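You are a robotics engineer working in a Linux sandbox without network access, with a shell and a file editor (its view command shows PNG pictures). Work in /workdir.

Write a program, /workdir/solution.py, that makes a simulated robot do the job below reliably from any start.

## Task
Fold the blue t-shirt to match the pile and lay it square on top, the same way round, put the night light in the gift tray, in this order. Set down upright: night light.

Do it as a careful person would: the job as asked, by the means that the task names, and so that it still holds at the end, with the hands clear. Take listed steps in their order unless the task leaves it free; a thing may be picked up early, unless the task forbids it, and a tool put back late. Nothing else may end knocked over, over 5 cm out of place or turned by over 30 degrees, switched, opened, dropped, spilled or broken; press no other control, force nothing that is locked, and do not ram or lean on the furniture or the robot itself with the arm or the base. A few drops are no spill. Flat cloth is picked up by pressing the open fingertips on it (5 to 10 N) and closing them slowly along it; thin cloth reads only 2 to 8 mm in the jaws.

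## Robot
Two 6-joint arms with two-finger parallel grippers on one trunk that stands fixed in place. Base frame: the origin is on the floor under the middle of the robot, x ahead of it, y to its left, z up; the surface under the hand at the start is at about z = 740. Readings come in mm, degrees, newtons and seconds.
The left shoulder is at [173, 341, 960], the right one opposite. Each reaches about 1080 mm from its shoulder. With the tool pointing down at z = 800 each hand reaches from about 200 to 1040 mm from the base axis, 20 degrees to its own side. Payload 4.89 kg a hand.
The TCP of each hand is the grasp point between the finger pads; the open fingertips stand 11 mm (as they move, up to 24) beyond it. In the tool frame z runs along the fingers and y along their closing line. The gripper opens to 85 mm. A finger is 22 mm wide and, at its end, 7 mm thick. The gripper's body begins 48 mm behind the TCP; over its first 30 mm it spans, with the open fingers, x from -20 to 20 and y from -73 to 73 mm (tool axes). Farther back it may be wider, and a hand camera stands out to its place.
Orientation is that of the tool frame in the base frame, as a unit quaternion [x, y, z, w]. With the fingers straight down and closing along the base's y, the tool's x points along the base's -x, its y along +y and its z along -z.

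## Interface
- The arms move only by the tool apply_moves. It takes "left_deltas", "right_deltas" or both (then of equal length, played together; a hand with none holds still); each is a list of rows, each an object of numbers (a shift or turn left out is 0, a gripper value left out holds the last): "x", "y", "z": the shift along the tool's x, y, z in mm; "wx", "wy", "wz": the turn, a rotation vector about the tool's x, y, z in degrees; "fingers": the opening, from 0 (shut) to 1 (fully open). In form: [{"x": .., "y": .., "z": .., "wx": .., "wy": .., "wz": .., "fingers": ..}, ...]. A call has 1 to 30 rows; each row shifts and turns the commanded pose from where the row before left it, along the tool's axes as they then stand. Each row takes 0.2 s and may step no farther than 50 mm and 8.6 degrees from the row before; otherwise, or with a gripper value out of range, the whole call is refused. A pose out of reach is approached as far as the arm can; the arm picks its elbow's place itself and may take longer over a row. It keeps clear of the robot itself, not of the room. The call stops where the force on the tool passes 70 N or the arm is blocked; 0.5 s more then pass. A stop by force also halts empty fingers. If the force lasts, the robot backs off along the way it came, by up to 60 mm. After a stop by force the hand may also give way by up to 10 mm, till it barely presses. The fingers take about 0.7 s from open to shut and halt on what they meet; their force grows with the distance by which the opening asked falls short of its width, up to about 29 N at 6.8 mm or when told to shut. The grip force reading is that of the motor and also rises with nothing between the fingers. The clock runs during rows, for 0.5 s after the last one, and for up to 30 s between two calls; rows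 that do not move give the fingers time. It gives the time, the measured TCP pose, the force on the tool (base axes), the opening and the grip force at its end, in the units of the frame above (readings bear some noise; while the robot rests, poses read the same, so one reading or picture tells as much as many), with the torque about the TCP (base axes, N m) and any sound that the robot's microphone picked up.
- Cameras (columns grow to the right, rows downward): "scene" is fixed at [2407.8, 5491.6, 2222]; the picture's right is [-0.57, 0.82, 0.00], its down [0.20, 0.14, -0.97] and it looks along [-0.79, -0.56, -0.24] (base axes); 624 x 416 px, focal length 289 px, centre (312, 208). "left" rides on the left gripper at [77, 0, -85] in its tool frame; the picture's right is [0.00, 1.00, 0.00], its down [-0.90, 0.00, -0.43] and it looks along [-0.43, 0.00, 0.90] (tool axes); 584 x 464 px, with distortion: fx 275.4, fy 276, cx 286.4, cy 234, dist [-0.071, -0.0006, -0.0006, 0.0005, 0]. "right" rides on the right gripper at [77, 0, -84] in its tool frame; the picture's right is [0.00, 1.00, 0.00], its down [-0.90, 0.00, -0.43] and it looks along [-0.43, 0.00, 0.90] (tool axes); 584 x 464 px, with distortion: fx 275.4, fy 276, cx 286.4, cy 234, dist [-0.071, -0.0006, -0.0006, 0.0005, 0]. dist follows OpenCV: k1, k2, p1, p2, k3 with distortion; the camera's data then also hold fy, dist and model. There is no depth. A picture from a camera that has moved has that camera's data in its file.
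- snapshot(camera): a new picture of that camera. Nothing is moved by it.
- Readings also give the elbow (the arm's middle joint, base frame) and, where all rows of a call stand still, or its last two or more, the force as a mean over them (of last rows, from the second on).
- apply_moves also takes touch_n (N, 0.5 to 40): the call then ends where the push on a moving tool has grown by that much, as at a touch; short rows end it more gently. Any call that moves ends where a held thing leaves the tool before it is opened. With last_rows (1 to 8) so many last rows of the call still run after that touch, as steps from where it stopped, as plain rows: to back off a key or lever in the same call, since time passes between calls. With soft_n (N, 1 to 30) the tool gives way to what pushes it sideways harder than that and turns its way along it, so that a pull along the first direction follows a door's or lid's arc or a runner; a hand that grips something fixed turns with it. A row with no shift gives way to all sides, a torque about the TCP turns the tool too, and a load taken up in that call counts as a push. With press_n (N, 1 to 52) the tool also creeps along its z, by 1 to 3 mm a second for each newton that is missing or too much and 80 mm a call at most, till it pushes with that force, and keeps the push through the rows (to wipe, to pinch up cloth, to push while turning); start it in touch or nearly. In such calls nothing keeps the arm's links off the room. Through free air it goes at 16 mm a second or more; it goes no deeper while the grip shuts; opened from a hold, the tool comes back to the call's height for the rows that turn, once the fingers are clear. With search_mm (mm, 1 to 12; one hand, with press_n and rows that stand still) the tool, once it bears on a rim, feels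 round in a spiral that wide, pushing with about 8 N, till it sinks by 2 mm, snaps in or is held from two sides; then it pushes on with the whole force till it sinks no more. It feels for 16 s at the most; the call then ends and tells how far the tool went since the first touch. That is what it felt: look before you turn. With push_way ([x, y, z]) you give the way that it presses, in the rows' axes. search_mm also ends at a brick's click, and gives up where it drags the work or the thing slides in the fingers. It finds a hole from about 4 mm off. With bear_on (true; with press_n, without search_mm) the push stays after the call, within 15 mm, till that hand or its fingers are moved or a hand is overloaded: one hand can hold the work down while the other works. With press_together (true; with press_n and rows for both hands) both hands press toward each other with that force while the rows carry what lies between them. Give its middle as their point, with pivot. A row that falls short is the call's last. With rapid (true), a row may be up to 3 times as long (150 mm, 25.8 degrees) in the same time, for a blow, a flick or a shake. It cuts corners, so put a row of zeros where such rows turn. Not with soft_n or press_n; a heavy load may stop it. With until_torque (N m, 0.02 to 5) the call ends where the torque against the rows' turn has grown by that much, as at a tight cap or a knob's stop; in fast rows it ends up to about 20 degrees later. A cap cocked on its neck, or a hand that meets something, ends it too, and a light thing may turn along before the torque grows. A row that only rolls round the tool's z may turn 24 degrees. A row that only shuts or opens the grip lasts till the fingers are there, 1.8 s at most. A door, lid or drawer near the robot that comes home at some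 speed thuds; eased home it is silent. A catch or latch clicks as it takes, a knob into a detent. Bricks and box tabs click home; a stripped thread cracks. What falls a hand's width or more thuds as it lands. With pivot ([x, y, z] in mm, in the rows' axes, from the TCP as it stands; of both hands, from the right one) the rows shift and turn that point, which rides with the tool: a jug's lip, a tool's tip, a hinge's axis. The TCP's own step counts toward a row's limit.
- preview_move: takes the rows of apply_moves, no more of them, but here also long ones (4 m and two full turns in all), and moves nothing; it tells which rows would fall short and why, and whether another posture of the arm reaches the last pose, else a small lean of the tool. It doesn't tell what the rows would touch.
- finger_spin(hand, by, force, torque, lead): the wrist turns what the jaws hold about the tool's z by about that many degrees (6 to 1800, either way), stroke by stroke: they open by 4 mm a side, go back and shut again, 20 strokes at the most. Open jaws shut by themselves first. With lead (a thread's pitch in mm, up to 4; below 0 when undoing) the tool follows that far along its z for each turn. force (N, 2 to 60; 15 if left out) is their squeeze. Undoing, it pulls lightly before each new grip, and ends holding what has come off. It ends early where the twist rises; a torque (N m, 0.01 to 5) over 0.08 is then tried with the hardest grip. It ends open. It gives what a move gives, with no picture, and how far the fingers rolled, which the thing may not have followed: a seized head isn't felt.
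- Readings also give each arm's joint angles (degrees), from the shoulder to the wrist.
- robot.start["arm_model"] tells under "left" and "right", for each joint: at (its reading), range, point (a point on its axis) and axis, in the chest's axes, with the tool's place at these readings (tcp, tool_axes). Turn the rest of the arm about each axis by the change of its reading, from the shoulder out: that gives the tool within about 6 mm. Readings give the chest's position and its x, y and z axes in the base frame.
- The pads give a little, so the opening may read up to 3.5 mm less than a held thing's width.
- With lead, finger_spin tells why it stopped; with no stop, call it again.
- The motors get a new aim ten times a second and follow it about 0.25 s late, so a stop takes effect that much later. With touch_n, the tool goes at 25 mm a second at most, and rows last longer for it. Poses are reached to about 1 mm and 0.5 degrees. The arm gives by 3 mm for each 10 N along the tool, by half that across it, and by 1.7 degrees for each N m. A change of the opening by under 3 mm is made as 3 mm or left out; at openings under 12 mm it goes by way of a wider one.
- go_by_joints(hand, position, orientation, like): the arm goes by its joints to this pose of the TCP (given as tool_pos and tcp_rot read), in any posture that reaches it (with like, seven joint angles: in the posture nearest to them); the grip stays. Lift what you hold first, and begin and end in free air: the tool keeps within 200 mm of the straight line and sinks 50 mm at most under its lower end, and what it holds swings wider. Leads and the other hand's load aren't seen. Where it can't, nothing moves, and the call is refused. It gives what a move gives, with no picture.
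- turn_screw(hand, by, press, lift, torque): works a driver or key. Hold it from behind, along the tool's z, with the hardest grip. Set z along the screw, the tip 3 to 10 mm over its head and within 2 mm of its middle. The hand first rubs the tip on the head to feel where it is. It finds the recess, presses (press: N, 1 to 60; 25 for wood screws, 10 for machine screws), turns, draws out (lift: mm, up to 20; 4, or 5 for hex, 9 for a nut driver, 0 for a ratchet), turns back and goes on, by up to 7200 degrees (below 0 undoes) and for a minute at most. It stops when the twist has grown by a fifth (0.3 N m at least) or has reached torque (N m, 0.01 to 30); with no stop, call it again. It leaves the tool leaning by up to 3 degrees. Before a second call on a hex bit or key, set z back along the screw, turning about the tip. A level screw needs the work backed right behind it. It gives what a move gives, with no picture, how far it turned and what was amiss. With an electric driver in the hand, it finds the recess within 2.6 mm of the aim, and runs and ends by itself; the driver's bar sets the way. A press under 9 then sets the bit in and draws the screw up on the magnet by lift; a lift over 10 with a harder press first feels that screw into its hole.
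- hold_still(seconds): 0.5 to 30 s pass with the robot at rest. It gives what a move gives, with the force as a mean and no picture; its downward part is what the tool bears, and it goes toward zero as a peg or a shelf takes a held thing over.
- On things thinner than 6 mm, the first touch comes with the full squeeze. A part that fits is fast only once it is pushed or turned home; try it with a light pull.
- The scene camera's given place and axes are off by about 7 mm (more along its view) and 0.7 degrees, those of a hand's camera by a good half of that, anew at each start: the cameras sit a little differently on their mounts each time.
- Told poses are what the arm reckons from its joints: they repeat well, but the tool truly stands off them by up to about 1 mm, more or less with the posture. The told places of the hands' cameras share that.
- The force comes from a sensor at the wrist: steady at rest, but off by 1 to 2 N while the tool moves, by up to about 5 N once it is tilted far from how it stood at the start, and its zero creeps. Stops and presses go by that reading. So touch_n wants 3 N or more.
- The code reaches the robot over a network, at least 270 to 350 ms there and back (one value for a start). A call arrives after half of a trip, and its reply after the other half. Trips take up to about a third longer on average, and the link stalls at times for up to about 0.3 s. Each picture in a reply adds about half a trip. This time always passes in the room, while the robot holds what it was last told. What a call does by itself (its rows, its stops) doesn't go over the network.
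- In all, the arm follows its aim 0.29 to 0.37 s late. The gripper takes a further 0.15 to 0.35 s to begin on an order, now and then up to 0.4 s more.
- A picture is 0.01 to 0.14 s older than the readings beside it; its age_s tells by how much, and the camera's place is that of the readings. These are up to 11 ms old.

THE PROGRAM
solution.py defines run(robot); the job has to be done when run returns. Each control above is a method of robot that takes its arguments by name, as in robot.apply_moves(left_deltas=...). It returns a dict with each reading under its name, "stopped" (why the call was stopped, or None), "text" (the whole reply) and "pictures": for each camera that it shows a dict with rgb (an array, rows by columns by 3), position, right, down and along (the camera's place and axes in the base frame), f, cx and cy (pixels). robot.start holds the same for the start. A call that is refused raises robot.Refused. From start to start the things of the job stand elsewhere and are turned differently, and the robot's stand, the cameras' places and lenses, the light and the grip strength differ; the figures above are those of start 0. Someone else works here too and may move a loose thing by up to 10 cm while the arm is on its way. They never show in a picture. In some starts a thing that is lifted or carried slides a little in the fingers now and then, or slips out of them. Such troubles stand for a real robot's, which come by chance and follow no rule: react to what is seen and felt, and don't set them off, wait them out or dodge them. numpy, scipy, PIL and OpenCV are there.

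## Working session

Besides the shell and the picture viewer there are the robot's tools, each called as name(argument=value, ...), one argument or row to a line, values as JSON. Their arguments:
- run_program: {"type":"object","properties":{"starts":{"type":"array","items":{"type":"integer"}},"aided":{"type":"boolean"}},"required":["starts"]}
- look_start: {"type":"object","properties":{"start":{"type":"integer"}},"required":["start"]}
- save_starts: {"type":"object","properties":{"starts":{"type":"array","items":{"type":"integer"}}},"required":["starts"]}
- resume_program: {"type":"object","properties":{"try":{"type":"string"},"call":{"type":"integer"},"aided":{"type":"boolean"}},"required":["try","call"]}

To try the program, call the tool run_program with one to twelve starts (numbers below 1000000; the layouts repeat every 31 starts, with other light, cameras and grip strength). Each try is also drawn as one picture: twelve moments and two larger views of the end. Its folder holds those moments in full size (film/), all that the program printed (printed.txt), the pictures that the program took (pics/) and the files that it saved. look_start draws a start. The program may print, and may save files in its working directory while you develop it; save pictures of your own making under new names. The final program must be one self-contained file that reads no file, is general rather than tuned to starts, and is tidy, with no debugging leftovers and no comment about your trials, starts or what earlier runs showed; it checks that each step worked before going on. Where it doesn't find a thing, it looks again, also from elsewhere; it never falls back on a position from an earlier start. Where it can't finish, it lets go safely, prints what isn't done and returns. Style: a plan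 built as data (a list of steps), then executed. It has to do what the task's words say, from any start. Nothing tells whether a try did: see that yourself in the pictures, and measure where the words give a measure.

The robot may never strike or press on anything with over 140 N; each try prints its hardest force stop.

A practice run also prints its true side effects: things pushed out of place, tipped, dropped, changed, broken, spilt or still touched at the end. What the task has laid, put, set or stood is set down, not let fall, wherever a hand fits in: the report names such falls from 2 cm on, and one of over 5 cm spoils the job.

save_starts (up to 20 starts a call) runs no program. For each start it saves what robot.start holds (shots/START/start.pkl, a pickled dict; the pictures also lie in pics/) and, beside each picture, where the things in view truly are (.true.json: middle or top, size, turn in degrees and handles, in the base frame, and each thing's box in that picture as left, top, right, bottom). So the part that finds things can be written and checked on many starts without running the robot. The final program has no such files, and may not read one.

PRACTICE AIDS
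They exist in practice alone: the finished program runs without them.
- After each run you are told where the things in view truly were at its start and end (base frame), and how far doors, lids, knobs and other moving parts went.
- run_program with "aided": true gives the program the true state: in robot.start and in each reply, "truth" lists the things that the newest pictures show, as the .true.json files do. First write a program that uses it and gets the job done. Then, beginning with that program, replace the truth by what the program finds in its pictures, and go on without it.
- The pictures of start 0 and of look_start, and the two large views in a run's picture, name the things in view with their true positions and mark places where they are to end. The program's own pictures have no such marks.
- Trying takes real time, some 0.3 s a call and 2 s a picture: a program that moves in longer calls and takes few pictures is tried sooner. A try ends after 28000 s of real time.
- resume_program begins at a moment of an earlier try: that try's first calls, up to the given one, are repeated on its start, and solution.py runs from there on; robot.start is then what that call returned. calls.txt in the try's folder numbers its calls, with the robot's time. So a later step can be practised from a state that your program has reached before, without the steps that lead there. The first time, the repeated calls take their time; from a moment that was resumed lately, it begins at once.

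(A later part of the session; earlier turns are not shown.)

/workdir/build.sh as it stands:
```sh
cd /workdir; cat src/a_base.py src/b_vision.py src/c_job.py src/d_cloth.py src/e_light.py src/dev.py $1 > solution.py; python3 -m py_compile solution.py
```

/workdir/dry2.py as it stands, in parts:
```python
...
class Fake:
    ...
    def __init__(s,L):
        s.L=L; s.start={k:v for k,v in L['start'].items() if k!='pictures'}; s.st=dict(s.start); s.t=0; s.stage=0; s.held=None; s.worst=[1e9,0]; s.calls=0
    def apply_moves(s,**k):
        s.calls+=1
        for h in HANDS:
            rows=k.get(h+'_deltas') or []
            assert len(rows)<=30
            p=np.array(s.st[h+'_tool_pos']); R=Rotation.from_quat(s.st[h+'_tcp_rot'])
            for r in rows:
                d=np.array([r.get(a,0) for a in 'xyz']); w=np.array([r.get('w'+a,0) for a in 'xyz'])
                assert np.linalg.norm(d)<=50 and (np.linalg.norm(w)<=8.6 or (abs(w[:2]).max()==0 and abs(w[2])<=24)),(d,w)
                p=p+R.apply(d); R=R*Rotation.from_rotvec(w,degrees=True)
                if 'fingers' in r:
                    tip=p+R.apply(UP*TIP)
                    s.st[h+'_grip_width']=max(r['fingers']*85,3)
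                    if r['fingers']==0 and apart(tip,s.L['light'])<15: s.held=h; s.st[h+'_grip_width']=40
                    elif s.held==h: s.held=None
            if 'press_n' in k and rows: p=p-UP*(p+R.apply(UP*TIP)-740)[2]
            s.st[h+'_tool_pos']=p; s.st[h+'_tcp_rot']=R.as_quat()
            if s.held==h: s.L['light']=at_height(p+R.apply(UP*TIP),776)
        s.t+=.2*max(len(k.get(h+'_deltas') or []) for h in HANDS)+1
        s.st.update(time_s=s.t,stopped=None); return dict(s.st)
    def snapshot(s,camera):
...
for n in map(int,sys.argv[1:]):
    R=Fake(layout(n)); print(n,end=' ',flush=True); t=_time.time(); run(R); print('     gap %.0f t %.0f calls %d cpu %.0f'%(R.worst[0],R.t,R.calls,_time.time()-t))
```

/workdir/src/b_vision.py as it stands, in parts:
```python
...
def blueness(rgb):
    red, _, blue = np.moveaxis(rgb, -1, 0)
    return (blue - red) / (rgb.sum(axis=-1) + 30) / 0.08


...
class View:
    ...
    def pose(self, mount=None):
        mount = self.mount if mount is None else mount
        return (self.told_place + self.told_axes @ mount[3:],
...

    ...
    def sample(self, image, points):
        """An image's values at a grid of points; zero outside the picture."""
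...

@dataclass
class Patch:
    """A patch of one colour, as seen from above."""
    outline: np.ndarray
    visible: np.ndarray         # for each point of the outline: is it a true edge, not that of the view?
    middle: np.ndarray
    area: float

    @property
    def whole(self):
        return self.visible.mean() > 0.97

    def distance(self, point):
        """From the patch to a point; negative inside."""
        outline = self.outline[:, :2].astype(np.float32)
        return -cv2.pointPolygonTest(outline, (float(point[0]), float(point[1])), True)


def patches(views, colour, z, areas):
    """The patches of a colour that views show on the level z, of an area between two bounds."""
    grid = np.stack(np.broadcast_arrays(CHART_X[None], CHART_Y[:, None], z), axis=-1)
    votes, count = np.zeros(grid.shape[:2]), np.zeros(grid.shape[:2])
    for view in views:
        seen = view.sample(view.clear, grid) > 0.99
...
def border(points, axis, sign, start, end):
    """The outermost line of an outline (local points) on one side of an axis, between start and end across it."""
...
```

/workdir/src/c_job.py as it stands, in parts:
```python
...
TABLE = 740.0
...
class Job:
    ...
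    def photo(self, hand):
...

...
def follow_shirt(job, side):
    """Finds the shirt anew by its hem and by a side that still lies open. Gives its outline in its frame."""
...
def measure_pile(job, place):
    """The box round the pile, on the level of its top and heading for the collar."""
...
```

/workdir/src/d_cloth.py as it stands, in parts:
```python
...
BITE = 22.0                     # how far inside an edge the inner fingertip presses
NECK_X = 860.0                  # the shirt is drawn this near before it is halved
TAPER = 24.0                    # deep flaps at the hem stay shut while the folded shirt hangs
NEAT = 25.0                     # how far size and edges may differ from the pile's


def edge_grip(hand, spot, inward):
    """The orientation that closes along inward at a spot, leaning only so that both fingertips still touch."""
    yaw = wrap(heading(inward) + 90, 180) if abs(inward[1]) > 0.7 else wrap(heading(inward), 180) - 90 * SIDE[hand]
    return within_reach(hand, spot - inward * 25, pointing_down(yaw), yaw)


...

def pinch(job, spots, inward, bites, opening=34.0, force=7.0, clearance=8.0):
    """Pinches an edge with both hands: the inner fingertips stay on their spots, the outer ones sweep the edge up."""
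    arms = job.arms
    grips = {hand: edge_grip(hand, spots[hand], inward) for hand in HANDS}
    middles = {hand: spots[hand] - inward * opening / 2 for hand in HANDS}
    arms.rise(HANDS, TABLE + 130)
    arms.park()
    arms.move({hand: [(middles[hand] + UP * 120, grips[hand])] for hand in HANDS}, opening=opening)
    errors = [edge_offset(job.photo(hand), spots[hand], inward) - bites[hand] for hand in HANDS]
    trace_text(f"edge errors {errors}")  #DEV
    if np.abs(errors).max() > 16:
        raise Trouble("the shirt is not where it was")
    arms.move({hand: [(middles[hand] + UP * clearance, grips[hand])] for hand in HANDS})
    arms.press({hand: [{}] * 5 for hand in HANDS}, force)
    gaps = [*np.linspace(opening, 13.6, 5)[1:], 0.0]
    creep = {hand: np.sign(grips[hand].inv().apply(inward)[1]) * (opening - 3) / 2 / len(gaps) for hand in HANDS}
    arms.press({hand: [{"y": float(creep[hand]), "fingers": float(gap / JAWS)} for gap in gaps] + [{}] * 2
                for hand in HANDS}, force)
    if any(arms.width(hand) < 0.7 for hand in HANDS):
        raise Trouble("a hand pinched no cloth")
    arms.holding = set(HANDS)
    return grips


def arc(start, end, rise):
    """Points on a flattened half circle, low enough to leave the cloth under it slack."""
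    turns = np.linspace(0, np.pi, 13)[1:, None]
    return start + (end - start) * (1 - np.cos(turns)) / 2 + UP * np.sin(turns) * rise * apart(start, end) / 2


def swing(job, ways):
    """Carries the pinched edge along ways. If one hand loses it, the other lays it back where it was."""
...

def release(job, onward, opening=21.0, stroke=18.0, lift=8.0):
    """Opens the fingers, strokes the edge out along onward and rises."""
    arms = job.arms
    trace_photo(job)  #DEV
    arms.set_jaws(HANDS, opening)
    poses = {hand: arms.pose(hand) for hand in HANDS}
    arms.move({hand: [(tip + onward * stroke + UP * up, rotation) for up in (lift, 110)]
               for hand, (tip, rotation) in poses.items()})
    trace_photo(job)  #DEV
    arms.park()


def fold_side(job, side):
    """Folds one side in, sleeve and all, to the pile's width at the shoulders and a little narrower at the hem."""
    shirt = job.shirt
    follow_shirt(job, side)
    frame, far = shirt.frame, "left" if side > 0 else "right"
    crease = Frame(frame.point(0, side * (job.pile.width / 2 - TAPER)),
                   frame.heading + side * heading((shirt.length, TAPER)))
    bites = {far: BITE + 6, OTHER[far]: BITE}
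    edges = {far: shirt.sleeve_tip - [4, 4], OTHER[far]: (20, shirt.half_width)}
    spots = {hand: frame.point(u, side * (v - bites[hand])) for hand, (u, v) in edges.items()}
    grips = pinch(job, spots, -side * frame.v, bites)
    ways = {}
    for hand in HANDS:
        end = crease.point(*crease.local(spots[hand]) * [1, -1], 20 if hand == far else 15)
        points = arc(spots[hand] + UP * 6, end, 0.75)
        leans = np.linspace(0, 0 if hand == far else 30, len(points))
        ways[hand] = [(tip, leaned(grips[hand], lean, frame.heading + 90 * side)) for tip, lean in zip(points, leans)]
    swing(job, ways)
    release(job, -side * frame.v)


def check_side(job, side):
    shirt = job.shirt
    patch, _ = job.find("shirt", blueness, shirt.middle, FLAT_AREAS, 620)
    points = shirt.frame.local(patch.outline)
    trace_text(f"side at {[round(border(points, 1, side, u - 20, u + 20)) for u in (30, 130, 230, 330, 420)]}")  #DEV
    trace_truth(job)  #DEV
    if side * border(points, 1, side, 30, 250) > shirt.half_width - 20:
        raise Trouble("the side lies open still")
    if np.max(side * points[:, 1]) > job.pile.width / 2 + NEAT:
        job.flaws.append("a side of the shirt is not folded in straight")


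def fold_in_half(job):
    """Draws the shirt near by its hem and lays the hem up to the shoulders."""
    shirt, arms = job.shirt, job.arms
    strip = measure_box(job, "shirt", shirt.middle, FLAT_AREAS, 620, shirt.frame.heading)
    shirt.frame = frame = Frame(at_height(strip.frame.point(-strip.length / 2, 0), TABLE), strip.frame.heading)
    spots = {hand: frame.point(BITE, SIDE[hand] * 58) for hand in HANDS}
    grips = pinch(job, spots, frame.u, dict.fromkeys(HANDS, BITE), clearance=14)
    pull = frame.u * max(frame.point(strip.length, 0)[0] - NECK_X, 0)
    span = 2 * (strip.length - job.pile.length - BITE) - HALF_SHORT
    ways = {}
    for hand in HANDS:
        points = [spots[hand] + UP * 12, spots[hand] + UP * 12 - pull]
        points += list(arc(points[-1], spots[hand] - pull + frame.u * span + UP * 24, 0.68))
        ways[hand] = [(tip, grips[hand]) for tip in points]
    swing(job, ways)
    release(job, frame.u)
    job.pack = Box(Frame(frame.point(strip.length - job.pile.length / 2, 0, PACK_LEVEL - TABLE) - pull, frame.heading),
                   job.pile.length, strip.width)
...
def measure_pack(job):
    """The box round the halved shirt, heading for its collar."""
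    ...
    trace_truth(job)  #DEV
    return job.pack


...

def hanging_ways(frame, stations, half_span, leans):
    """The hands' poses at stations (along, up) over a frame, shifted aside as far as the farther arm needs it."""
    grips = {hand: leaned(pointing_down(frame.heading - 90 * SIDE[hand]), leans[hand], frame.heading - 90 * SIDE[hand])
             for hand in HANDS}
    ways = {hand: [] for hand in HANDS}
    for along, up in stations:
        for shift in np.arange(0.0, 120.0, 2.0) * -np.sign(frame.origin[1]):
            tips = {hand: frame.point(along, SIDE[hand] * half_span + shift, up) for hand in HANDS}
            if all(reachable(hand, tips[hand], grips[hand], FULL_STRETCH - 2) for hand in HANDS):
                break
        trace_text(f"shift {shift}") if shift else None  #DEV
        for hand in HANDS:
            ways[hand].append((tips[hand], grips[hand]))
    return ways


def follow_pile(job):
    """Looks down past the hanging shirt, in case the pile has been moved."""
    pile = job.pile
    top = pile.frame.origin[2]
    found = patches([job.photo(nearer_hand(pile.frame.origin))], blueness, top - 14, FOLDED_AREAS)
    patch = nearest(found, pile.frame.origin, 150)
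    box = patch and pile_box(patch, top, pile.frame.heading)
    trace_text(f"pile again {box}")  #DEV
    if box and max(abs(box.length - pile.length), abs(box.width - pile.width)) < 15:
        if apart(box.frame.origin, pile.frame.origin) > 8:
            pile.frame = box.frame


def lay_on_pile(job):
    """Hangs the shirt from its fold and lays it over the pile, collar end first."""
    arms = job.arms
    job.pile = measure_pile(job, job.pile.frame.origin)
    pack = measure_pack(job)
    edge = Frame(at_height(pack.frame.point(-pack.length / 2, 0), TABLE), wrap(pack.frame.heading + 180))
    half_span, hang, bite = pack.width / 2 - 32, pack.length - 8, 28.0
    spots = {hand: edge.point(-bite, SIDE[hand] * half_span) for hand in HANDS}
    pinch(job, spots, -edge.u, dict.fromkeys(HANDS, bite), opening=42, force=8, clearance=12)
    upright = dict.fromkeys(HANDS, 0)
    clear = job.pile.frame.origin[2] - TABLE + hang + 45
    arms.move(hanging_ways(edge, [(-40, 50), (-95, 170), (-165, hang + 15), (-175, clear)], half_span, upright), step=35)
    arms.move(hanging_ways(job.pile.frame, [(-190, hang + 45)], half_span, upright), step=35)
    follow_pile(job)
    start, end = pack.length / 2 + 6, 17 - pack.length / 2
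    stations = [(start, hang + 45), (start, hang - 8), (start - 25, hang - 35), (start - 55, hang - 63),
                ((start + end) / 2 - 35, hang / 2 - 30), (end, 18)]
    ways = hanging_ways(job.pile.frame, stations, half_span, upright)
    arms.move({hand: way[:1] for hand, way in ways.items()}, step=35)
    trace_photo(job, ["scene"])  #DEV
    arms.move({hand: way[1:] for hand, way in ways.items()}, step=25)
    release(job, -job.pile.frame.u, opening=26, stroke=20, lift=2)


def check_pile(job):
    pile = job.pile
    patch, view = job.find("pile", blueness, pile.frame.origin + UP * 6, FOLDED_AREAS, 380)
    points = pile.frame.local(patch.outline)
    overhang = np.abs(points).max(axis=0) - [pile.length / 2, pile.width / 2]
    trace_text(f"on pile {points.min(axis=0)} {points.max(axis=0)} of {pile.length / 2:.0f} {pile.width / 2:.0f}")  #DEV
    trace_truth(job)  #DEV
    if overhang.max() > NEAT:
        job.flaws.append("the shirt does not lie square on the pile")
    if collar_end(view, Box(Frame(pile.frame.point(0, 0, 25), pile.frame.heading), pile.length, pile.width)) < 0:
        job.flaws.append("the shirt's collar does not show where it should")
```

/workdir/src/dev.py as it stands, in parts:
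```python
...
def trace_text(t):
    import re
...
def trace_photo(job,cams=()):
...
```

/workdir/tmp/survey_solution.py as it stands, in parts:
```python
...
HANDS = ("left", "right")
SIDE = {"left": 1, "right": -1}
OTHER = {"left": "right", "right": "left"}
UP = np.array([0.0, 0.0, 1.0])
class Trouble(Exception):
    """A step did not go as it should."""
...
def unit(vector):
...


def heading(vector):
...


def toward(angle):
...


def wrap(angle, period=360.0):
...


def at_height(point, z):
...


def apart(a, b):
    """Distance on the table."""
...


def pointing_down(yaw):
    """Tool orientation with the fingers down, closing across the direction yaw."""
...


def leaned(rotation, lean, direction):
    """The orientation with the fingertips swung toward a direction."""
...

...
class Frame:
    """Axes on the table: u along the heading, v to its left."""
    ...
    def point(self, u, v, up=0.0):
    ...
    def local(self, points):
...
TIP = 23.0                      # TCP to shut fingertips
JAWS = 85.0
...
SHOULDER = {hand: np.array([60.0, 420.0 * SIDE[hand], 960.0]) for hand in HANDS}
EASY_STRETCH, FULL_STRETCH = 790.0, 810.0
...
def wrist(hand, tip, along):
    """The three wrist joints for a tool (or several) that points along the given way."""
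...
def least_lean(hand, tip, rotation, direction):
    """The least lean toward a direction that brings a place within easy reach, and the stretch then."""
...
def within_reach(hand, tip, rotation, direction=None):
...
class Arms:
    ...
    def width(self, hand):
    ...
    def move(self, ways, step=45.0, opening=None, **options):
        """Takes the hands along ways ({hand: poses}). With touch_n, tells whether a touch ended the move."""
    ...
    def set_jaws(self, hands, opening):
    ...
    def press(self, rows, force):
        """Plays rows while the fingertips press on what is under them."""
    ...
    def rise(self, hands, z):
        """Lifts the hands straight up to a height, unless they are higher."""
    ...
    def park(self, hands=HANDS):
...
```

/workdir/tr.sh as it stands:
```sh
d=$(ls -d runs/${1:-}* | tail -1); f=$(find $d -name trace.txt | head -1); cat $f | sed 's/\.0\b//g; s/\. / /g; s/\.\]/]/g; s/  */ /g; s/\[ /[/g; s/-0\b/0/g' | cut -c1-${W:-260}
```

```bash
cd /workdir; python3 - <<'E'
s=open('src/d_cloth.py').read()
s=s.replace('''TAPER = 24.0                    # deep flaps at the hem stay shut while the folded shirt hangs
''','''TUCK = 5.0                      # each side is folded this far inside the pile's width
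INSET = 42.0                    # from the collar end to where the folded shirt is held by its sides
SIDE_BITE = 26.0
''')
a=s.index('def pinch('); b=s.index('def arc(')
s=s[:a]+'''def pinch(job, holds, opening=34.0, force=7.0, clearance=8.0):
    """Pinches cloth with both hands: the inner fingertips stay on their spots, the outer ones sweep the edge up."""
    arms = job.arms
    middles = {hand: hold.spot - hold.inward * opening / 2 for hand, hold in holds.items()}
    arms.rise(HANDS, TABLE + 130)
    arms.park()
    arms.move({hand: [(middles[hand] + UP * 120, hold.grip)] for hand, hold in holds.items()}, opening=opening)
    errors = [edge_offset(job.photo(hand), hold) - hold.bite for hand, hold in holds.items()]
    trace_text(f"edge errors {errors}")  #DEV
    if np.abs(errors).max() > 16:
        raise Trouble("the shirt is not where it was")
    arms.move({hand: [(middles[hand] + UP * clearance, hold.grip)] for hand, hold in holds.items()})
    arms.press({hand: [{}] * 5 for hand in HANDS}, force)
    gaps = [*np.linspace(opening, 13.6, 5)[1:], 0.0]
    creep = {hand: np.sign(hold.grip.inv().apply(hold.inward)[1]) * (opening - 3) / 2 / len(gaps)
             for hand, hold in holds.items()}
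    arms.press({hand: [{"y": float(creep[hand]), "fingers": float(gap / JAWS)} for gap in gaps] + [{}] * 2
                for hand in HANDS}, force)
    if any(arms.width(hand) < 0.7 for hand in HANDS):
        raise Trouble("a hand pinched no cloth")
    arms.holding = set(HANDS)


'''+s[b:]
a=s.index('def edge_grip('); b=s.index('def pinch(')
s=s[:a]+'''@dataclass
class Hold:
    """Where a hand pinches an edge: the inner fingertip's spot, a bite inward from the edge."""
    spot: np.ndarray
    inward: np.ndarray
    bite: float
    grip: Rotation


def edge_hold(hand, edge, inward, bite):
    """The hold on a point of an edge, leaning only so that both fingertips still touch."""
    yaw = wrap(heading(inward) + 90, 180) if abs(inward[1]) > 0.7 else wrap(heading(inward), 180) - 90 * SIDE[hand]
    return Hold(edge + inward * bite, inward, bite, within_reach(hand, edge, pointing_down(yaw), yaw))


def edge_offset(view, hold):
    """How far outside a hold's spot the cloth ends."""
    steps = np.arange(-40.0, 90.0)
    blue = view.sample(blueness(view.rgb), hold.spot - steps[None, :, None] * hold.inward + UP * 4)[0] > 1
    return steps[np.argmin(blue)]


'''+s[b:]
a=s.index('def release('); b=s.index('def check_side(')
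s=s[:a]+'''def release(job, strokes, opening=21.0):
    """Opens the fingers, strokes the edge out ({hand: shift}) and rises."""
    arms = job.arms
    trace_photo(job)  #DEV
    arms.set_jaws(HANDS, opening)
    poses = {hand: arms.pose(hand) for hand in HANDS}
    arms.move({hand: [(tip + strokes[hand] + UP * up, rotation) for up in (0, 100)]
               for hand, (tip, rotation) in poses.items()})
    trace_photo(job)  #DEV
    arms.park()


def fold_side(job, side):
    """Folds one side in, sleeve and all, to the pile's width."""
    shirt = job.shirt
    follow_shirt(job, side)
    frame, far = shirt.frame, "left" if side > 0 else "right"
    inward, crease = -side * frame.v, job.pile.width / 2 - TUCK
    sleeve, side_seam = shirt.sleeve_tip - [4, 4], (20, shirt.half_width)
    holds = {hand: edge_hold(hand, frame.point(u, side * v), inward, bite)
             for hand, (u, v), bite in ((far, sleeve, BITE + 6), (OTHER[far], side_seam, BITE))}
    pinch(job, holds)
    ways = {}
    for hand, hold in holds.items():
        u, v = frame.local(hold.spot)
        points = arc(hold.spot + UP * 6, frame.point(u, 2 * side * crease - v, 20 if hand == far else 15), 0.75)
        leans = np.linspace(0, 0 if hand == far else 30, len(points))
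        ways[hand] = [(tip, leaned(hold.grip, lean, heading(-inward))) for tip, lean in zip(points, leans)]
    swing(job, ways)
    release(job, dict.fromkeys(HANDS, inward * 18 + UP * 8))


'''+s[b:]
s=s.replace('''    spots = {hand: frame.point(BITE, SIDE[hand] * 58) for hand in HANDS}
    grips = pinch(job, spots, frame.u, dict.fromkeys(HANDS, BITE), clearance=14)
''','''    holds = {hand: edge_hold(hand, frame.point(0, SIDE[hand] * 58), frame.u, BITE) for hand in HANDS}
    pinch(job, holds, clearance=14)
''')
s=s.replace('''    for hand in HANDS:
        points = [spots[hand] + UP * 12, spots[hand] + UP * 12 - pull]
        points += list(arc(points[-1], spots[hand] - pull + frame.u * span + UP * 24, 0.68))
        ways[hand] = [(tip, grips[hand]) for tip in points]
    swing(job, ways)
    release(job, frame.u)
''','''    for hand, hold in holds.items():
        points = [hold.spot + UP * 12, hold.spot + UP * 12 - pull]
        points += list(arc(points[-1], hold.spot - pull + frame.u * span + UP * 24, 0.68))
        ways[hand] = [(tip, hold.grip) for tip in points]
    swing(job, ways)
    release(job, dict.fromkeys(HANDS, frame.u * 18 + UP * 8))
''')
a=s.index('def hanging_ways('); b=s.index('def follow_pile(')
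s=s[:a]+'''def side_grip(hand, lean, roll, inward=None):
    """Fingers that lean toward the other hand and roll with the shirt's edge as it turns over (0 to 180)."""
    inward = -SIDE[hand] * (75 + roll / 6) if inward is None else inward
    return leaned(pointing_down(inward - 90 + SIDE[hand] * roll), lean, inward)


def reaching_pose(hand, tip, roll):
    """A side grip at a place, pointing more along the arm and stopping short as far as the reach demands."""
    for short in np.arange(0.0, 150.0, 2.0):
        place = tip - toward(0) * short
        for inward in np.linspace(-SIDE[hand] * (75 + roll / 6), heading(place - SHOULDER[hand]), 9):
            lean, needed = least_lean(hand, place, pointing_down(0), inward)
            if needed <= EASY_STRETCH:
                break
        if needed <= FULL_STRETCH - 3:
            break
    trace_text(f"{hand} short {short} inward {inward:.0f} lean {lean}") if lean > 40 else None  #DEV
    return place, side_grip(hand, max(lean, 40), roll, inward)


def hanging_ways(frame, stations, half_span):
    """The hands' poses at stations (along, up, roll) over a frame."""
    return {hand: [reaching_pose(hand, frame.point(along, SIDE[hand] * half_span, up), roll)
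                   for along, up, roll in stations] for hand in HANDS}


'''+s[b:]
a=s.index('def lay_on_pile('); b=s.index('def check_pile(')
s=s[:a]+'''def lay_on_pile(job):
    """Hangs the shirt from both shoulders, all layers in the fingers, and lays it over the pile, fold first."""
    arms = job.arms
    job.pile = measure_pile(job, job.pile.frame.origin)
    pack = measure_pack(job)
    along = pack.length / 2 - INSET
    holds = {}
    for hand in HANDS:
        edge = pack.frame.point(along, border(job.outline, 1, -SIDE[hand], along - 25, along + 5))
        inward = toward(-SIDE[hand] * 75)
        holds[hand] = Hold(at_height(edge, TABLE) + inward * SIDE_BITE - toward(0) * 5, inward, SIDE_BITE, side_grip(hand, 10, 0))
    pinch(job, holds, opening=40, force=8, clearance=14)
    trace_log(job, "pinch")  #DEV
    left, right = (holds[hand].spot for hand in HANDS)
    line, half_span = Frame((left + right) / 2, heading(left - right) - 90), apart(left, right) / 2
    hang = pack.length - INSET
    clear = job.pile.frame.origin[2] - TABLE + hang + 45
    arms.move(hanging_ways(line, [(15, 60, 30), (60, 130, 60)], half_span), step=35)
    trace_log(job, "half")  #DEV
    arms.move(hanging_ways(line, [(120, hang + 15, 90), (120, clear, 90)], half_span), step=35)
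    trace_log(job, "free")  #DEV
    start, end = -pack.length / 2 - 4, along
    arms.move(hanging_ways(job.pile.frame, [(start, hang + 45, 90)], half_span), step=35)
    trace_log(job, "over")  #DEV
    stations = [(start, hang, 90), (start + 25, hang - 22, 100), (start + 55, hang - 48, 110)]
    arms.move(hanging_ways(job.pile.frame, stations, half_span), step=25)
    trace_log(job, "bent")  #DEV
    stations = [((start + end) / 2 + 35, hang / 2 - 10, 135), (end, 18, 180)]
    arms.move(hanging_ways(job.pile.frame, stations, half_span), step=25)
    trace_log(job, "down")  #DEV
    release(job, {hand: at_height(-arms.pose(hand)[1].apply(UP), 0.1) * 45 for hand in HANDS}, opening=18)


'''+s[b:]
s=s.replace("pile.frame.origin + UP * 6, FOLDED","pile.frame.origin + UP * 16, FOLDED")
open('src/d_cloth.py','w').write(s)
open('src/dev.py','a').write('''
LOGCAMS=('scene',)
def trace_log(job,tag):
    a=job.arms
    for c in LOGCAMS: r=job.robot.snapshot(camera=c)
    if not LOGCAMS or not r: return
    L,R=a.pose('left')[0],a.pose('right')[0]; F=Frame((L+R)/2,heading(L-R)-90)
    for t in r.get('truth') or []:
        if t['name']=='blue t-shirt':
            P=np.array(t['own_corners']+[t['neck']]); Q=np.c_[F.local(P),P[:,2]-F.origin[2]].round().astype(int)
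            trace_text('%s hem %s %s sleeves %s %s neck %s'%(tag,*Q))
    trace_text('   joints %s %s'%(a.readings.get('left_joint angles'),a.readings.get('right_joint angles')))
''')
d=open('dry2.py').read()
d=d.replace("                if 'fingers' in r:","""                z=R.apply(UP); w1,w2,w3=wrist(h,p+z*TIP,z); lk=unit(w3-w2); mx=-R.apply([1,0,0])
                j7=SIDE[h]*np.degrees(np.arctan2(np.cross(lk,mx)@-z,lk@mx)); s.j7[h]=s.j7[h]+wrap(j7-s.j7[h]); s.jr[h]=[min(s.jr[h][0],s.j7[h]),max(s.jr[h][1],s.j7[h])]
                if 'fingers' in r:""")
d=d.replace("s.calls=0","s.calls=0; s.j7=dict(left=0,right=0); s.jr=dict(left=[0,0],right=[0,0])")
d=d.replace("_time.time()-t))","_time.time()-t),{h:np.round(v) for h,v in R.jr.items()})")
open('dry2.py','w').write(d)
E
bash build.sh; python3 dry2.py 0 1 2 3 5 12; grep -a "short" tmp/drytrace.txt
```

```text
0 Done.
     gap 24 t 277 calls 106 cpu 11 {'left': array([-159.,  106.]), 'right': array([-116.,  130.])}
1 Done.
     gap 24 t 277 calls 104 cpu 13 {'left': array([-147.,   86.]), 'right': array([-126.,  121.])}
2 Done.
     gap 24 t 274 calls 106 cpu 10 {'left': array([-155.,  109.]), 'right': array([-117.,  132.])}
3 Done.
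     gap 24 t 266 calls 104 cpu 11 {'left': array([-156.,  107.]), 'right': array([-119.,  128.])}
5 Done.
     gap 24 t 266 calls 102 cpu 11 {'left': array([-143.,   86.]), 'right': array([-131.,  125.])}
12 Done.
     gap 24 t 269 calls 102 cpu 10 {'left': array([-141.,   86.]), 'right': array([-132.,  118.])}
   left short 0.0 inward -82 lean 61.0
   left short 24.0 inward -54 lean 61.0
   left short 0.0 inward -98 lean 47.0
   left short 0.0 inward -92 lean 52.0
   left short 0.0 inward -51 lean 61.0
   left short 0.0 inward -93 lean 43.0
   left short 0.0 inward -78 lean 57.0
   left short 30.0 inward -56 lean 61.0
```

run_program(
  starts=[3,5],
  aided=true,
)

```text
start 3: the program ran to its end; ended at 393 s after 195 calls; force stops 0; side effects: none; picture: runs/019_start3/film.png
truly, at the start (base frame, mm): blue t-shirt middle [750.0, 48.0, 742.0], its own corners (two of the hem, then the upper outer ends) [[482.0, -121.0, 742.0], [500.0, 243.0, 742.0], [890.0, 316.0, 743.0], [863.0, -232.0, 743.0]], the middle of its top edge [974.0, 37.0, 742.0], 100% lying open; night light middle [707.0, 368.0, 768.0], turned 87.0 degrees; works tray top [910.0, -342.0, 744.0], turned -80.0 degrees; folded blue t-shirt middle [637.0, -393.0, 771.0], turned -101.0 degrees; folded blue t-shirt middle [633.0, -406.0, 750.0], turned -104.0 degrees
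truly, at the end (base frame, mm): blue t-shirt middle [598.0, -380.0, 807.0], its own corners (two of the hem, then the upper outer ends) [[551.0, -427.0, 806.0], [683.0, -481.0, 811.0], [562.0, -389.0, 825.0], [569.0, -380.0, 858.0]], the middle of its top edge [661.0, -323.0, 801.0], 20% lying open; night light middle [912.0, -341.0, 772.0], turned 107.0 degrees; works tray top [910.0, -342.0, 744.0], turned -80.0 degrees; folded blue t-shirt middle [638.0, -391.0, 771.0], turned -100.0 degrees; folded blue t-shirt middle [634.0, -405.0, 750.0], turned -103.0 degrees
stand the night light in the tray: the right hand lost its hold
Not done: the shirt does not lie square on the pile

start 5: the program ran to its end; ended at 325 s after 159 calls; force stops 0; side effects: none; picture: runs/019_start5/film.png
truly, at the start (base frame, mm): blue t-shirt middle [811.0, -106.0, 742.0], its own corners (two of the hem, then the upper outer ends) [[543.0, -276.0, 742.0], [560.0, 88.0, 742.0], [950.0, 163.0, 743.0], [925.0, -386.0, 743.0]], the middle of its top edge [1035.0, -116.0, 742.0], 100% lying open; night light middle [704.0, 344.0, 768.0], turned 112.0 degrees; works tray top [915.0, -491.0, 744.0], turned -104.0 degrees; folded blue t-shirt middle [669.0, -496.0, 771.0], turned -85.0 degrees; folded blue t-shirt middle [671.0, -501.0, 750.0], turned -87.0 degrees; gift tray middle [915.0, -491.0, 751.0], turned -104.0 degrees
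truly, at the end (base frame, mm): blue t-shirt middle [654.0, -495.0, 797.0], its own corners (two of the hem, then the upper outer ends) [[777.0, -446.0, 787.0], [783.0, -505.0, 797.0], [657.0, -437.0, 792.0], [663.0, -541.0, 795.0]], the middle of its top edge [761.0, -482.0, 805.0], 25% lying open; night light middle [914.0, -491.0, 772.0], turned 112.0 degrees; works tray top [915.0, -491.0, 744.0], turned -104.0 degrees; folded blue t-shirt middle [668.0, -493.0, 771.0], turned -82.0 degrees; folded blue t-shirt middle [670.0, -496.0, 750.0], turned -85.0 degrees
Done.
```

```bash
cd /workdir; bash tr.sh 019_start3 | sed -n '/== lay the shirt/,$p' | cut -c1-240; bash tr.sh 019_start5 | sed -n '/== lay the shirt/,/== bring/p'| cut -c1-240
```

```text
 == lay the shirt on the pile
 196.9 r 382 park<look | L [479 429 1018] F[0 0 0] w85.1 g0 
 198.6 r 383 look<measure_pile | R [555 -401 1029] F[0 -1 0] w84.8 g0 
 201 r 385 look<find | R [692 -393 1037] F[0 0 0] w84.8 g0 
 ring 0.1 0
 pile Box(([635.3, -394 , 775 ]), heading=-11), length=239.1, width=216.2)
 204.4 r 389 park<look | R [481 -430 1020] F[0 0 0] w84.8 g0 
 207.6 r 391 look<find | L [770 54 1019] F[0 -1 0] w85.1 g0 
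 folded shirt Box(([745.9, 36.3, 754 ]), heading=-164.7), length=247.9, width=197.3) fill 0.91
 TRUTH {'centre': [756, 42, 752], 'corners': [[888, -17, 748], [828, 152, 757], [621, 103, 744], [661, -72, 765]], 'top_z': 782, 'own_corners': [[618, 34, 742], [642, -33, 749], [719, 97, 761], [754, -7, 754]], 'lies_open': 0.26, 'neck': [6
 211.9 r 396 park<pinch | L [481 430 1017] F[0 0 0] w85.1 g0 
 217.4 r 401 pinch<lay_on_pile | L [638 105 860] F[0 0 1] w40.8 g0 | R [688 -72 860] F[-1 0 0] w40 g0 
 edge errors [0, -5]
 220.1 r 408 pinch<lay_on_pile | L [637 105 754] F[0 0 1] w40.8 g0 | R [688 -71 754] F[1 0 0] w40 g0 
 222.1 r 423 pinch<lay_on_pile | L [638 104 748] F[0 1 1] w40.8 g0 | R [690 -69 745] F[0 0 4] w40.3 g0 {'press_n': 8} 
 224.6 r 447 pinch<lay_on_pile | L [643 85 748] F[0 1 5] w1.9 g38 | R [694 -51 749] F[0 -2 7] w4 g38 {'press_n': 8} 
 pinch hem [-43 27 -6] [-43 -37 2] sleeves [72 53 13] [71 -53 6] neck [-28 8 -6]
 joints [14.9, 38.7, 0, 99.7, 143.7, 81.5, -149.6] [16.5, 44.4, 0, 87.9, 138.1, 81.3, 31.6]
 228.1 r 480 lay_on_pile<<module> | L [700 105 871] F[0 1 2] w1.6 g37 | R [750 -31 868] F[-1 0 0] w4 g37 
 half hem [-48 35 -33] [-44 -54 -7] sleeves [44 64 -62] [3 -23 -111] neck [-64 31 -57]
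 joints [1.1, 32.5, 0, 97.6, 135.1, 50.4, -112] [7.1, 40.9, 0, 84.6, 135.7, 51.2, 76.1]
 230.9 r 502 lay_on_pile<<module> | L [755 127 1025] F[1 2 2] w1.6 g38 | R [806 -10 1026] F[-1 0 -1] w3.5 g38 
 free hem [-32 -44 -164] [-33 -62 -10] sleeves [-24 11 -170] [-78 33 -156] neck [-41 91 -56]
 joints [0.8, 30.2, 0, 74, 103.3, 50.3, -91.5] [7.9, 42.1, 0, 56.4, 105, 50.4, 100]
 235.8 r 534 lay_on_pile<<module> | L [527 -299 1028] F[0 2 2] w1.6 g38 | R [494 -440 1026] F[0 0 -2] w3.5 g38 
 over hem [-24 -54 -166] [-35 -79 -11] sleeves [-25 3 -171] [-77 4 -149] neck [-47 73 -50]
 joints [38.8, 35.3, 0, 73.1, 136.7, 59.9, -43] [-40.3, -1.4, 0, 107.4, 77.4, 60.4, 42.1]
 238.6 r 552 lay_on_pile<<module> | L [577 -308 933] F[1 2 2] w1.6 g38 | R [550 -452 932] F[-1 0 -2] w3.5 g38 
 bent hem [-66 -61 -150] [-36 -76 -4] sleeves [-75 10 -141] [-114 34 -127] neck [-25 82 -55]
 joints [36.6, 46.3, 0, 67.6, 138.5, 57.4, -29.7] [-36.3, 12.4, 0, 106.9, 91.4, 60.6, 63.1]
 left short 0 inward -98 lean 54
 242.5 r 600 lay_on_pile<<module> | L [729 -338 793] F[0 2 3] w1.6 g38 | R [702 -481 793] F[-1 0 0] w3.5 g37 
 down hem [-157 -47 14] [-19 -76 20] sleeves [-152 -9 35] [-145 2 68] neck [-63 72 12]
 joints [29.3, 79.7, 0, 29.9, 135.9, 41.2, 33.4] [-28.9, 44.3, 0, 79.4, 93.4, 62.3, 128.3]
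 244.7 r 622 set_jaws<release | L [729 -338 793] F[1 2 4] w17.6 g0 | R [701 -481 793] F[0 0 0] w17.6 g0 
 246.5 r 631 release<lay_on_pile | L [735 -302 897] F[0 2 2] w17.6 g0 | R [709 -509 897] F[0 0 -1] w17.6 g0 
 252.2 r 635 park<release | L [478 429 1018] F[0 0 0] w85.1 g0 | R [481 -431 1020] F[0 0 1] w85.1 g0 
 255.2 r 637 look<find | R [691 -393 1051] F[0 1 0] w85.1 g0 
 on pile [-160.1 -97 ] [113 122] of 120 108
 TRUTH {'centre': [598, -380, 807], 'corners': [[732, -342, 789], [618, -270, 793], [490, -394, 825], [727, -492, 794]], 'top_z': 875, 'own_corners': [[551, -427, 806], [683, -481, 811], [562, -389, 825], [569, -380, 858]], 'lies_open': 0.2
 ring 0.2 0.2
 == bring the night light within reach
 258.2 r 640 overviews<find_anywhere | L [559 240 1180] F[0 0 0] w85.1 g0 | R [559 -241 1180] F[1 0 0] w85.1 g0 
 262 r 645 park<look | L [480 429 1019] F[0 -1 0] w85.1 g0 
 265.2 r 647 look<find | R [917 -336 947] F[0 1 0] w85.1 g0 
 tray [909.7 -341.3 760 ] Box(([909.7, -341.3, 760 ]), heading=10.6), length=111.4, width=131)
 269.2 r 651 park<look | R [480 -430 1019] F[0 1 1] w85.1 g0 
 272.6 r 653 look<find | L [767 500 915] F[0 0 0] w85.1 g0 
 light [712.2 500 776 ]
 276.4 r 657 take_light<shift_light | L [712 500 879] F[1 0 1] w85.1 g0 
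 dome [711.1 500.7 776 ] 831
 278.5 r 659 take_light<shift_light | L [711 500 816] F[0 0 1] w85.1 g0 
 dome [710.9 501 776 ] 953
 282.9 r 663 take_light<shift_light | L [711 502 750] F[0 -1 1] w85.1 g0 {'touch_n': 6} 
 285.6 r 666 set_jaws<take_light | L [711 502 750] F[0 0 1] w40 g38 
 290.4 r 672 shift_light<hand_light_over | L [819 0 762] F[0 -1 0] w40 g37 
 291.9 r 674 set_down<shift_light | L [819 0 755] F[0 0 0] w40 g38 {'touch_n': 4} 
 294.3 r 677 set_down<shift_light | L [819 0 750] F[0 0 1] w40 g37 {'touch_n': 4} stopped in row 8 (left hand): the force on the tool changed by as much as was asked; the commanded pose now lies on the row's line, as far along as the tool g
 295.9 r 679 set_jaws<set_down | L [819 0 750] F[0 -1 1] w58.4 g0 
 297.6 r 680 rise<set_down | L [819 -1 870] F[0 0 1] w58.4 g0 
 301.2 r 683 park<look | L [480 429 1022] F[0 0 0] w85.1 g0 
 304.9 r 686 look<find | R [839 -19 925] F[0 0 1] w85.1 g0 
 light [819.7 0.1 776 ]
 == stand the night light in the tray
 308.4 r 690 look<find | R [922 -346 947] F[0 0 1] w85.1 g0 
 tray [909.8 -341.6 760 ] Box(([909.8, -341.6, 760 ]), heading=10.7), length=111.2, width=131)
 312.7 r 696 look<find | R [840 -19 925] F[0 0 0] w85.1 g0 
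 light [819.1 0.2 776 ]
 315.2 r 699 take_light<put_light_in_tray | R [819 0 880] F[1 0 1] w85.1 g0 
 dome [819.1 0.8 776 ] 837
 318.4 r 703 take_light<put_light_in_tray | R [819 0 815] F[0 0 0] w85.1 g0 
 dome [819.1 -1 776 ] 994
 322.7 r 709 take_light<put_light_in_tray | R [819 -2 750] F[0 0 1] w85.1 g0 {'touch_n': 6} 
 325.4 r 712 set_jaws<take_light | R [819 -2 750] F[0 0 1] w39.2 g37 
 328.9 r 717 put_light_in_tray<<module> | R [910 -260 782] F[1 0 0] w0 g31 stopped in row 13 (right hand): the held thing left the tool; the commanded pose is now the measured one
 330.9 r 719 set_jaws<let_go | L [481 429 1022] F[0 -1 0] w60.5 g0 | R [910 -260 782] F[1 0 0] w59.5 g0 
 332.6 r 721 rise<let_go | R [911 -260 890] F[0 0 1] w59.5 g0 
 335.8 r 724 park<let_go | R [480 -431 1019] F[0 1 0] w85.1 g0 
 == stand the night light in the tray
 339.1 r 727 look<find | R [920 -345 947] F[0 0 0] w85.1 g0 
 tray [909.9 -341.5 760 ] Box(([909.9, -341.5, 760 ]), heading=10.6), length=111.4, width=131.3)
 342.4 r 731 look<find | R [839 -21 924] F[0 0 -1] w85.1 g0 
 344.4 r 734 look<find | R [831 -25 961] F[0 0 0] w85.1 g0 
 346.9 r 737 look<find | R [807 -7 1001] F[0 0 0] w85.1 g0 
 350.2 r 742 look<find | R [828 -51 995] F[-1 0 0] w85.1 g0 
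 353.8 r 747 overviews<find_anywhere | L [560 240 1180] F[0 0 0] w85.1 g0 | R [561 -240 1180] F[0 0 1] w85.1 g0 
 357.6 r 754 park<look | L [481 429 1020] F[0 -1 0] w85.1 g0 
 360.9 r 758 look<find | R [934 -212 926] F[0 -1 0] w85.1 g0 
 light [927.5 -202.6 776 ]
 363.2 r 762 take_light<put_light_in_tray | R [929 -202 880] F[0 0 0] w85.1 g0 
 dome [927.2 -202.6 776 ] 834
 365.4 r 765 take_light<put_light_in_tray | R [926 -203 815] F[0 0 0] w85.1 g0 
 dome [927.6 -203 776 ] 1000
 369.9 r 771 take_light<put_light_in_tray | R [928 -203 750] F[0 0 1] w85.1 g0 {'touch_n': 6} 
 371.9 r 773 set_jaws<take_light | R [928 -203 751] F[1 0 1] w40 g38 
 374.6 r 778 put_light_in_tray<<module> | R [909 -342 782] F[0 1 0] w40 g38 
 under 42 1.00
 377.4 r 783 set_down<put_light_in_tray | R [910 -342 759] F[0 0 0] w40 g38 {'touch_n': 4} 
 379.6 r 787 set_down<put_light_in_tray | R [910 -342 754] F[0 0 2] w40 g38 {'touch_n': 4} stopped in row 7 (right hand): the force on the tool changed by as much as was asked; the commanded pose now lies on the row's line, as far along as 
 381.2 r 788 set_jaws<set_down | R [910 -342 754] F[0 0 1] w58.4 g0 
 382.8 r 791 rise<set_down | R [909 -342 870] F[0 1 0] w58.4 g0 
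 384.3 r 792 look<find | R [921 -346 948] F[0 0 1] w85.1 g0 
 tray [910 -341.4 760 ] Box(([910 , -341.4, 760 ]), heading=10.6), length=111.6, width=131.1)
 386.4 r 795 look<find | R [930 -345 926] F[0 0 0] w85.1 g0 
 light [910.6 -339.9 776 ]
 inside -53
 388.6 r 799 look<find | R [927 -344 926] F[0 0 1] w85.1 g0 
 light [910.1 -339.7 776 ]
 392.8 r 804 park<<module> | R [480 -429 1020] F[1 0 0] w85.1 g0 
 == lay the shirt on the pile
 178 r 380 look<measure_pile | R [586 -480 1027] F[0 0 -1] w85.3 g0 
 180.5 r 382 look<find | R [723 -497 1033] F[0 1 1] w85.3 g0 
 ring 0.1 0
 pile Box(([665.7, -496.9, 775 ]), heading=5.1), length=239.1, width=216.7)
 184.6 r 386 look<find | R [783 -108 1016] F[0 1 0] w85.3 g0 
 folded shirt Box(([741.8, -99.8, 754 ]), heading=-173.4), length=245.4, width=194.3) fill 0.93
 TRUTH {'centre': [752, -100, 752], 'corners': [[870, -179, 755], [844, 0, 759], [618, -25, 767], [640, -201, 764]], 'top_z': 783, 'own_corners': [[621, -78, 747], [628, -148, 745], [722, -37, 753], [741, -145, 754]], 'lies_open': 0.25, 'ne
 188.4 r 389 park<pinch | R [479 -430 1020] F[-1 1 -1] w85.3 g0 
 194 r 392 pinch<lay_on_pile | L [647 -20 860] F[0 0 0] w40.5 g0 | R [671 -200 859] F[0 0 0] w40.5 g0 
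 edge errors [-3, 3]
 196.7 r 399 pinch<lay_on_pile | L [648 -20 755] F[0 1 0] w40.5 g0 | R [669 -199 754] F[0 0 1] w40.5 g0 
 198.7 r 413 pinch<lay_on_pile | L [649 -23 744] F[0 1 4] w40.7 g1 | R [669 -196 743] F[-2 -2 8] w40.7 g1 {'press_n': 8} 
 201.1 r 438 pinch<lay_on_pile | L [654 -40 748] F[0 2 7] w4.3 g33 | R [674 -179 747] F[0 -1 7] w7.6 g10 {'press_n': 8} 
 pinch hem [-34 30 2] [-39 -29 -3] sleeves [67 63 6] [71 -46 7] neck [-30 0 -5]
 joints [24.7, 46.1, 0, 85.2, 138.4, 82.5, -139.5] [5.9, 37.8, 0, 101, 142.6, 80.9, 21.4]
 204.6 r 475 lay_on_pile<<module> | L [712 -31 868] F[0 0 -1] w4.1 g33 | R [733 -169 869] F[1 1 0] w6.9 g8 
 half hem [-39 37 5] [-41 -37 12] sleeves [33 65 -55] [31 -41 -67] neck [-55 2 -12]
 joints [12.7, 40.3, 0, 86.7, 140.7, 52.2, -97.7] [-4.7, 34.4, 0, 93.2, 127.5, 49.8, 60.3]
 207.3 r 502 lay_on_pile<<module> | L [772 -22 1023] F[0 1 -1] w4.1 g32 | R [793 -160 1023] F[0 1 0] w6.9 g8 
 free hem [-22 22 10] [-27 -28 21] sleeves [11 69 -69] [10 -41 -83] neck [-65 -1 -11]
 joints [10.8, 39, 0, 62.7, 110.6, 51, -75.8] [-3.5, 34.6, 0, 67, 98.9, 50.1, 85.4]
 212.5 r 547 lay_on_pile<<module> | L [533 -438 1026] F[-1 0 -1] w4.1 g33 | R [547 -577 1024] F[1 3 0] w6.9 g8 
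 over hem [-19 20 11] [-28 -30 19] sleeves [8 69 -69] [7 -41 -85] neck [-66 -3 -10]
 joints [46.2, 54.8, 0, 39.5, 125.7, 63.3, -36.1] [-47, 14.5, 0, 89, 71.8, 64.2, 35.6]
 216.1 r 578 lay_on_pile<<module> | L [588 -434 930] F[-1 0 0] w4.1 g32 | R [599 -574 931] F[0 2 0] w6.9 g8 
 bent hem [-3 16 11] [-12 -24 26] sleeves [-6 66 -73] [-14 -44 -85] neck [-55 -8 5]
 joints [43, 64.5, 0, 33.8, 126.4, 60.5, -22.9] [-42.7, 25.1, 0, 88.9, 82.8, 63.5, 56.5]
 left short 0 inward -87 lean 51
 left short 0 inward -51 lean 61
 220.6 r 617 lay_on_pile<<module> | L [739 -420 794] F[-3 1 0] w3.6 g33 | R [752 -560 793] F[0 2 1] w6.9 g8 
 down hem [38 37 -4] [35 -23 3] sleeves [-80 57 -3] [-87 -44 1] neck [19 1 15]
 joints [41.9, 87.4, 0, 24.3, 172.5, 81.9, 85.6] [-32.2, 53.7, 0, 60.8, 83.1, 63.8, 125.3]
 222.7 r 634 set_jaws<release | L [740 -419 793] F[-2 0 1] w17.6 g0 | R [752 -560 793] F[0 2 1] w18.1 g0 
 224.6 r 644 release<lay_on_pile | L [715 -389 897] F[-2 0 -1] w17.6 g0 | R [760 -589 898] F[1 2 -1] w18.1 g0 
 230.2 r 648 park<release | L [479 431 1020] F[0 0 0] w84.8 g0 | R [480 -430 1020] F[0 0 0] w85.3 g0 
 232.6 r 649 look<find | R [721 -498 1050] F[0 0 0] w85.3 g0 
 on pile [-116.2 -98.4] [117.5 105.1] of 120 108
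 TRUTH {'centre': [654, -495, 797], 'corners': [[787, -575, 792], [763, -393, 789], [552, -404, 803], [564, -596, 787]], 'top_z': 824, 'own_corners': [[777, -446, 787], [783, -505, 797], [657, -437, 792], [663, -541, 795]], 'lies_open': 0.2
 ring 0.1 0
 == bring the night light within reach
```

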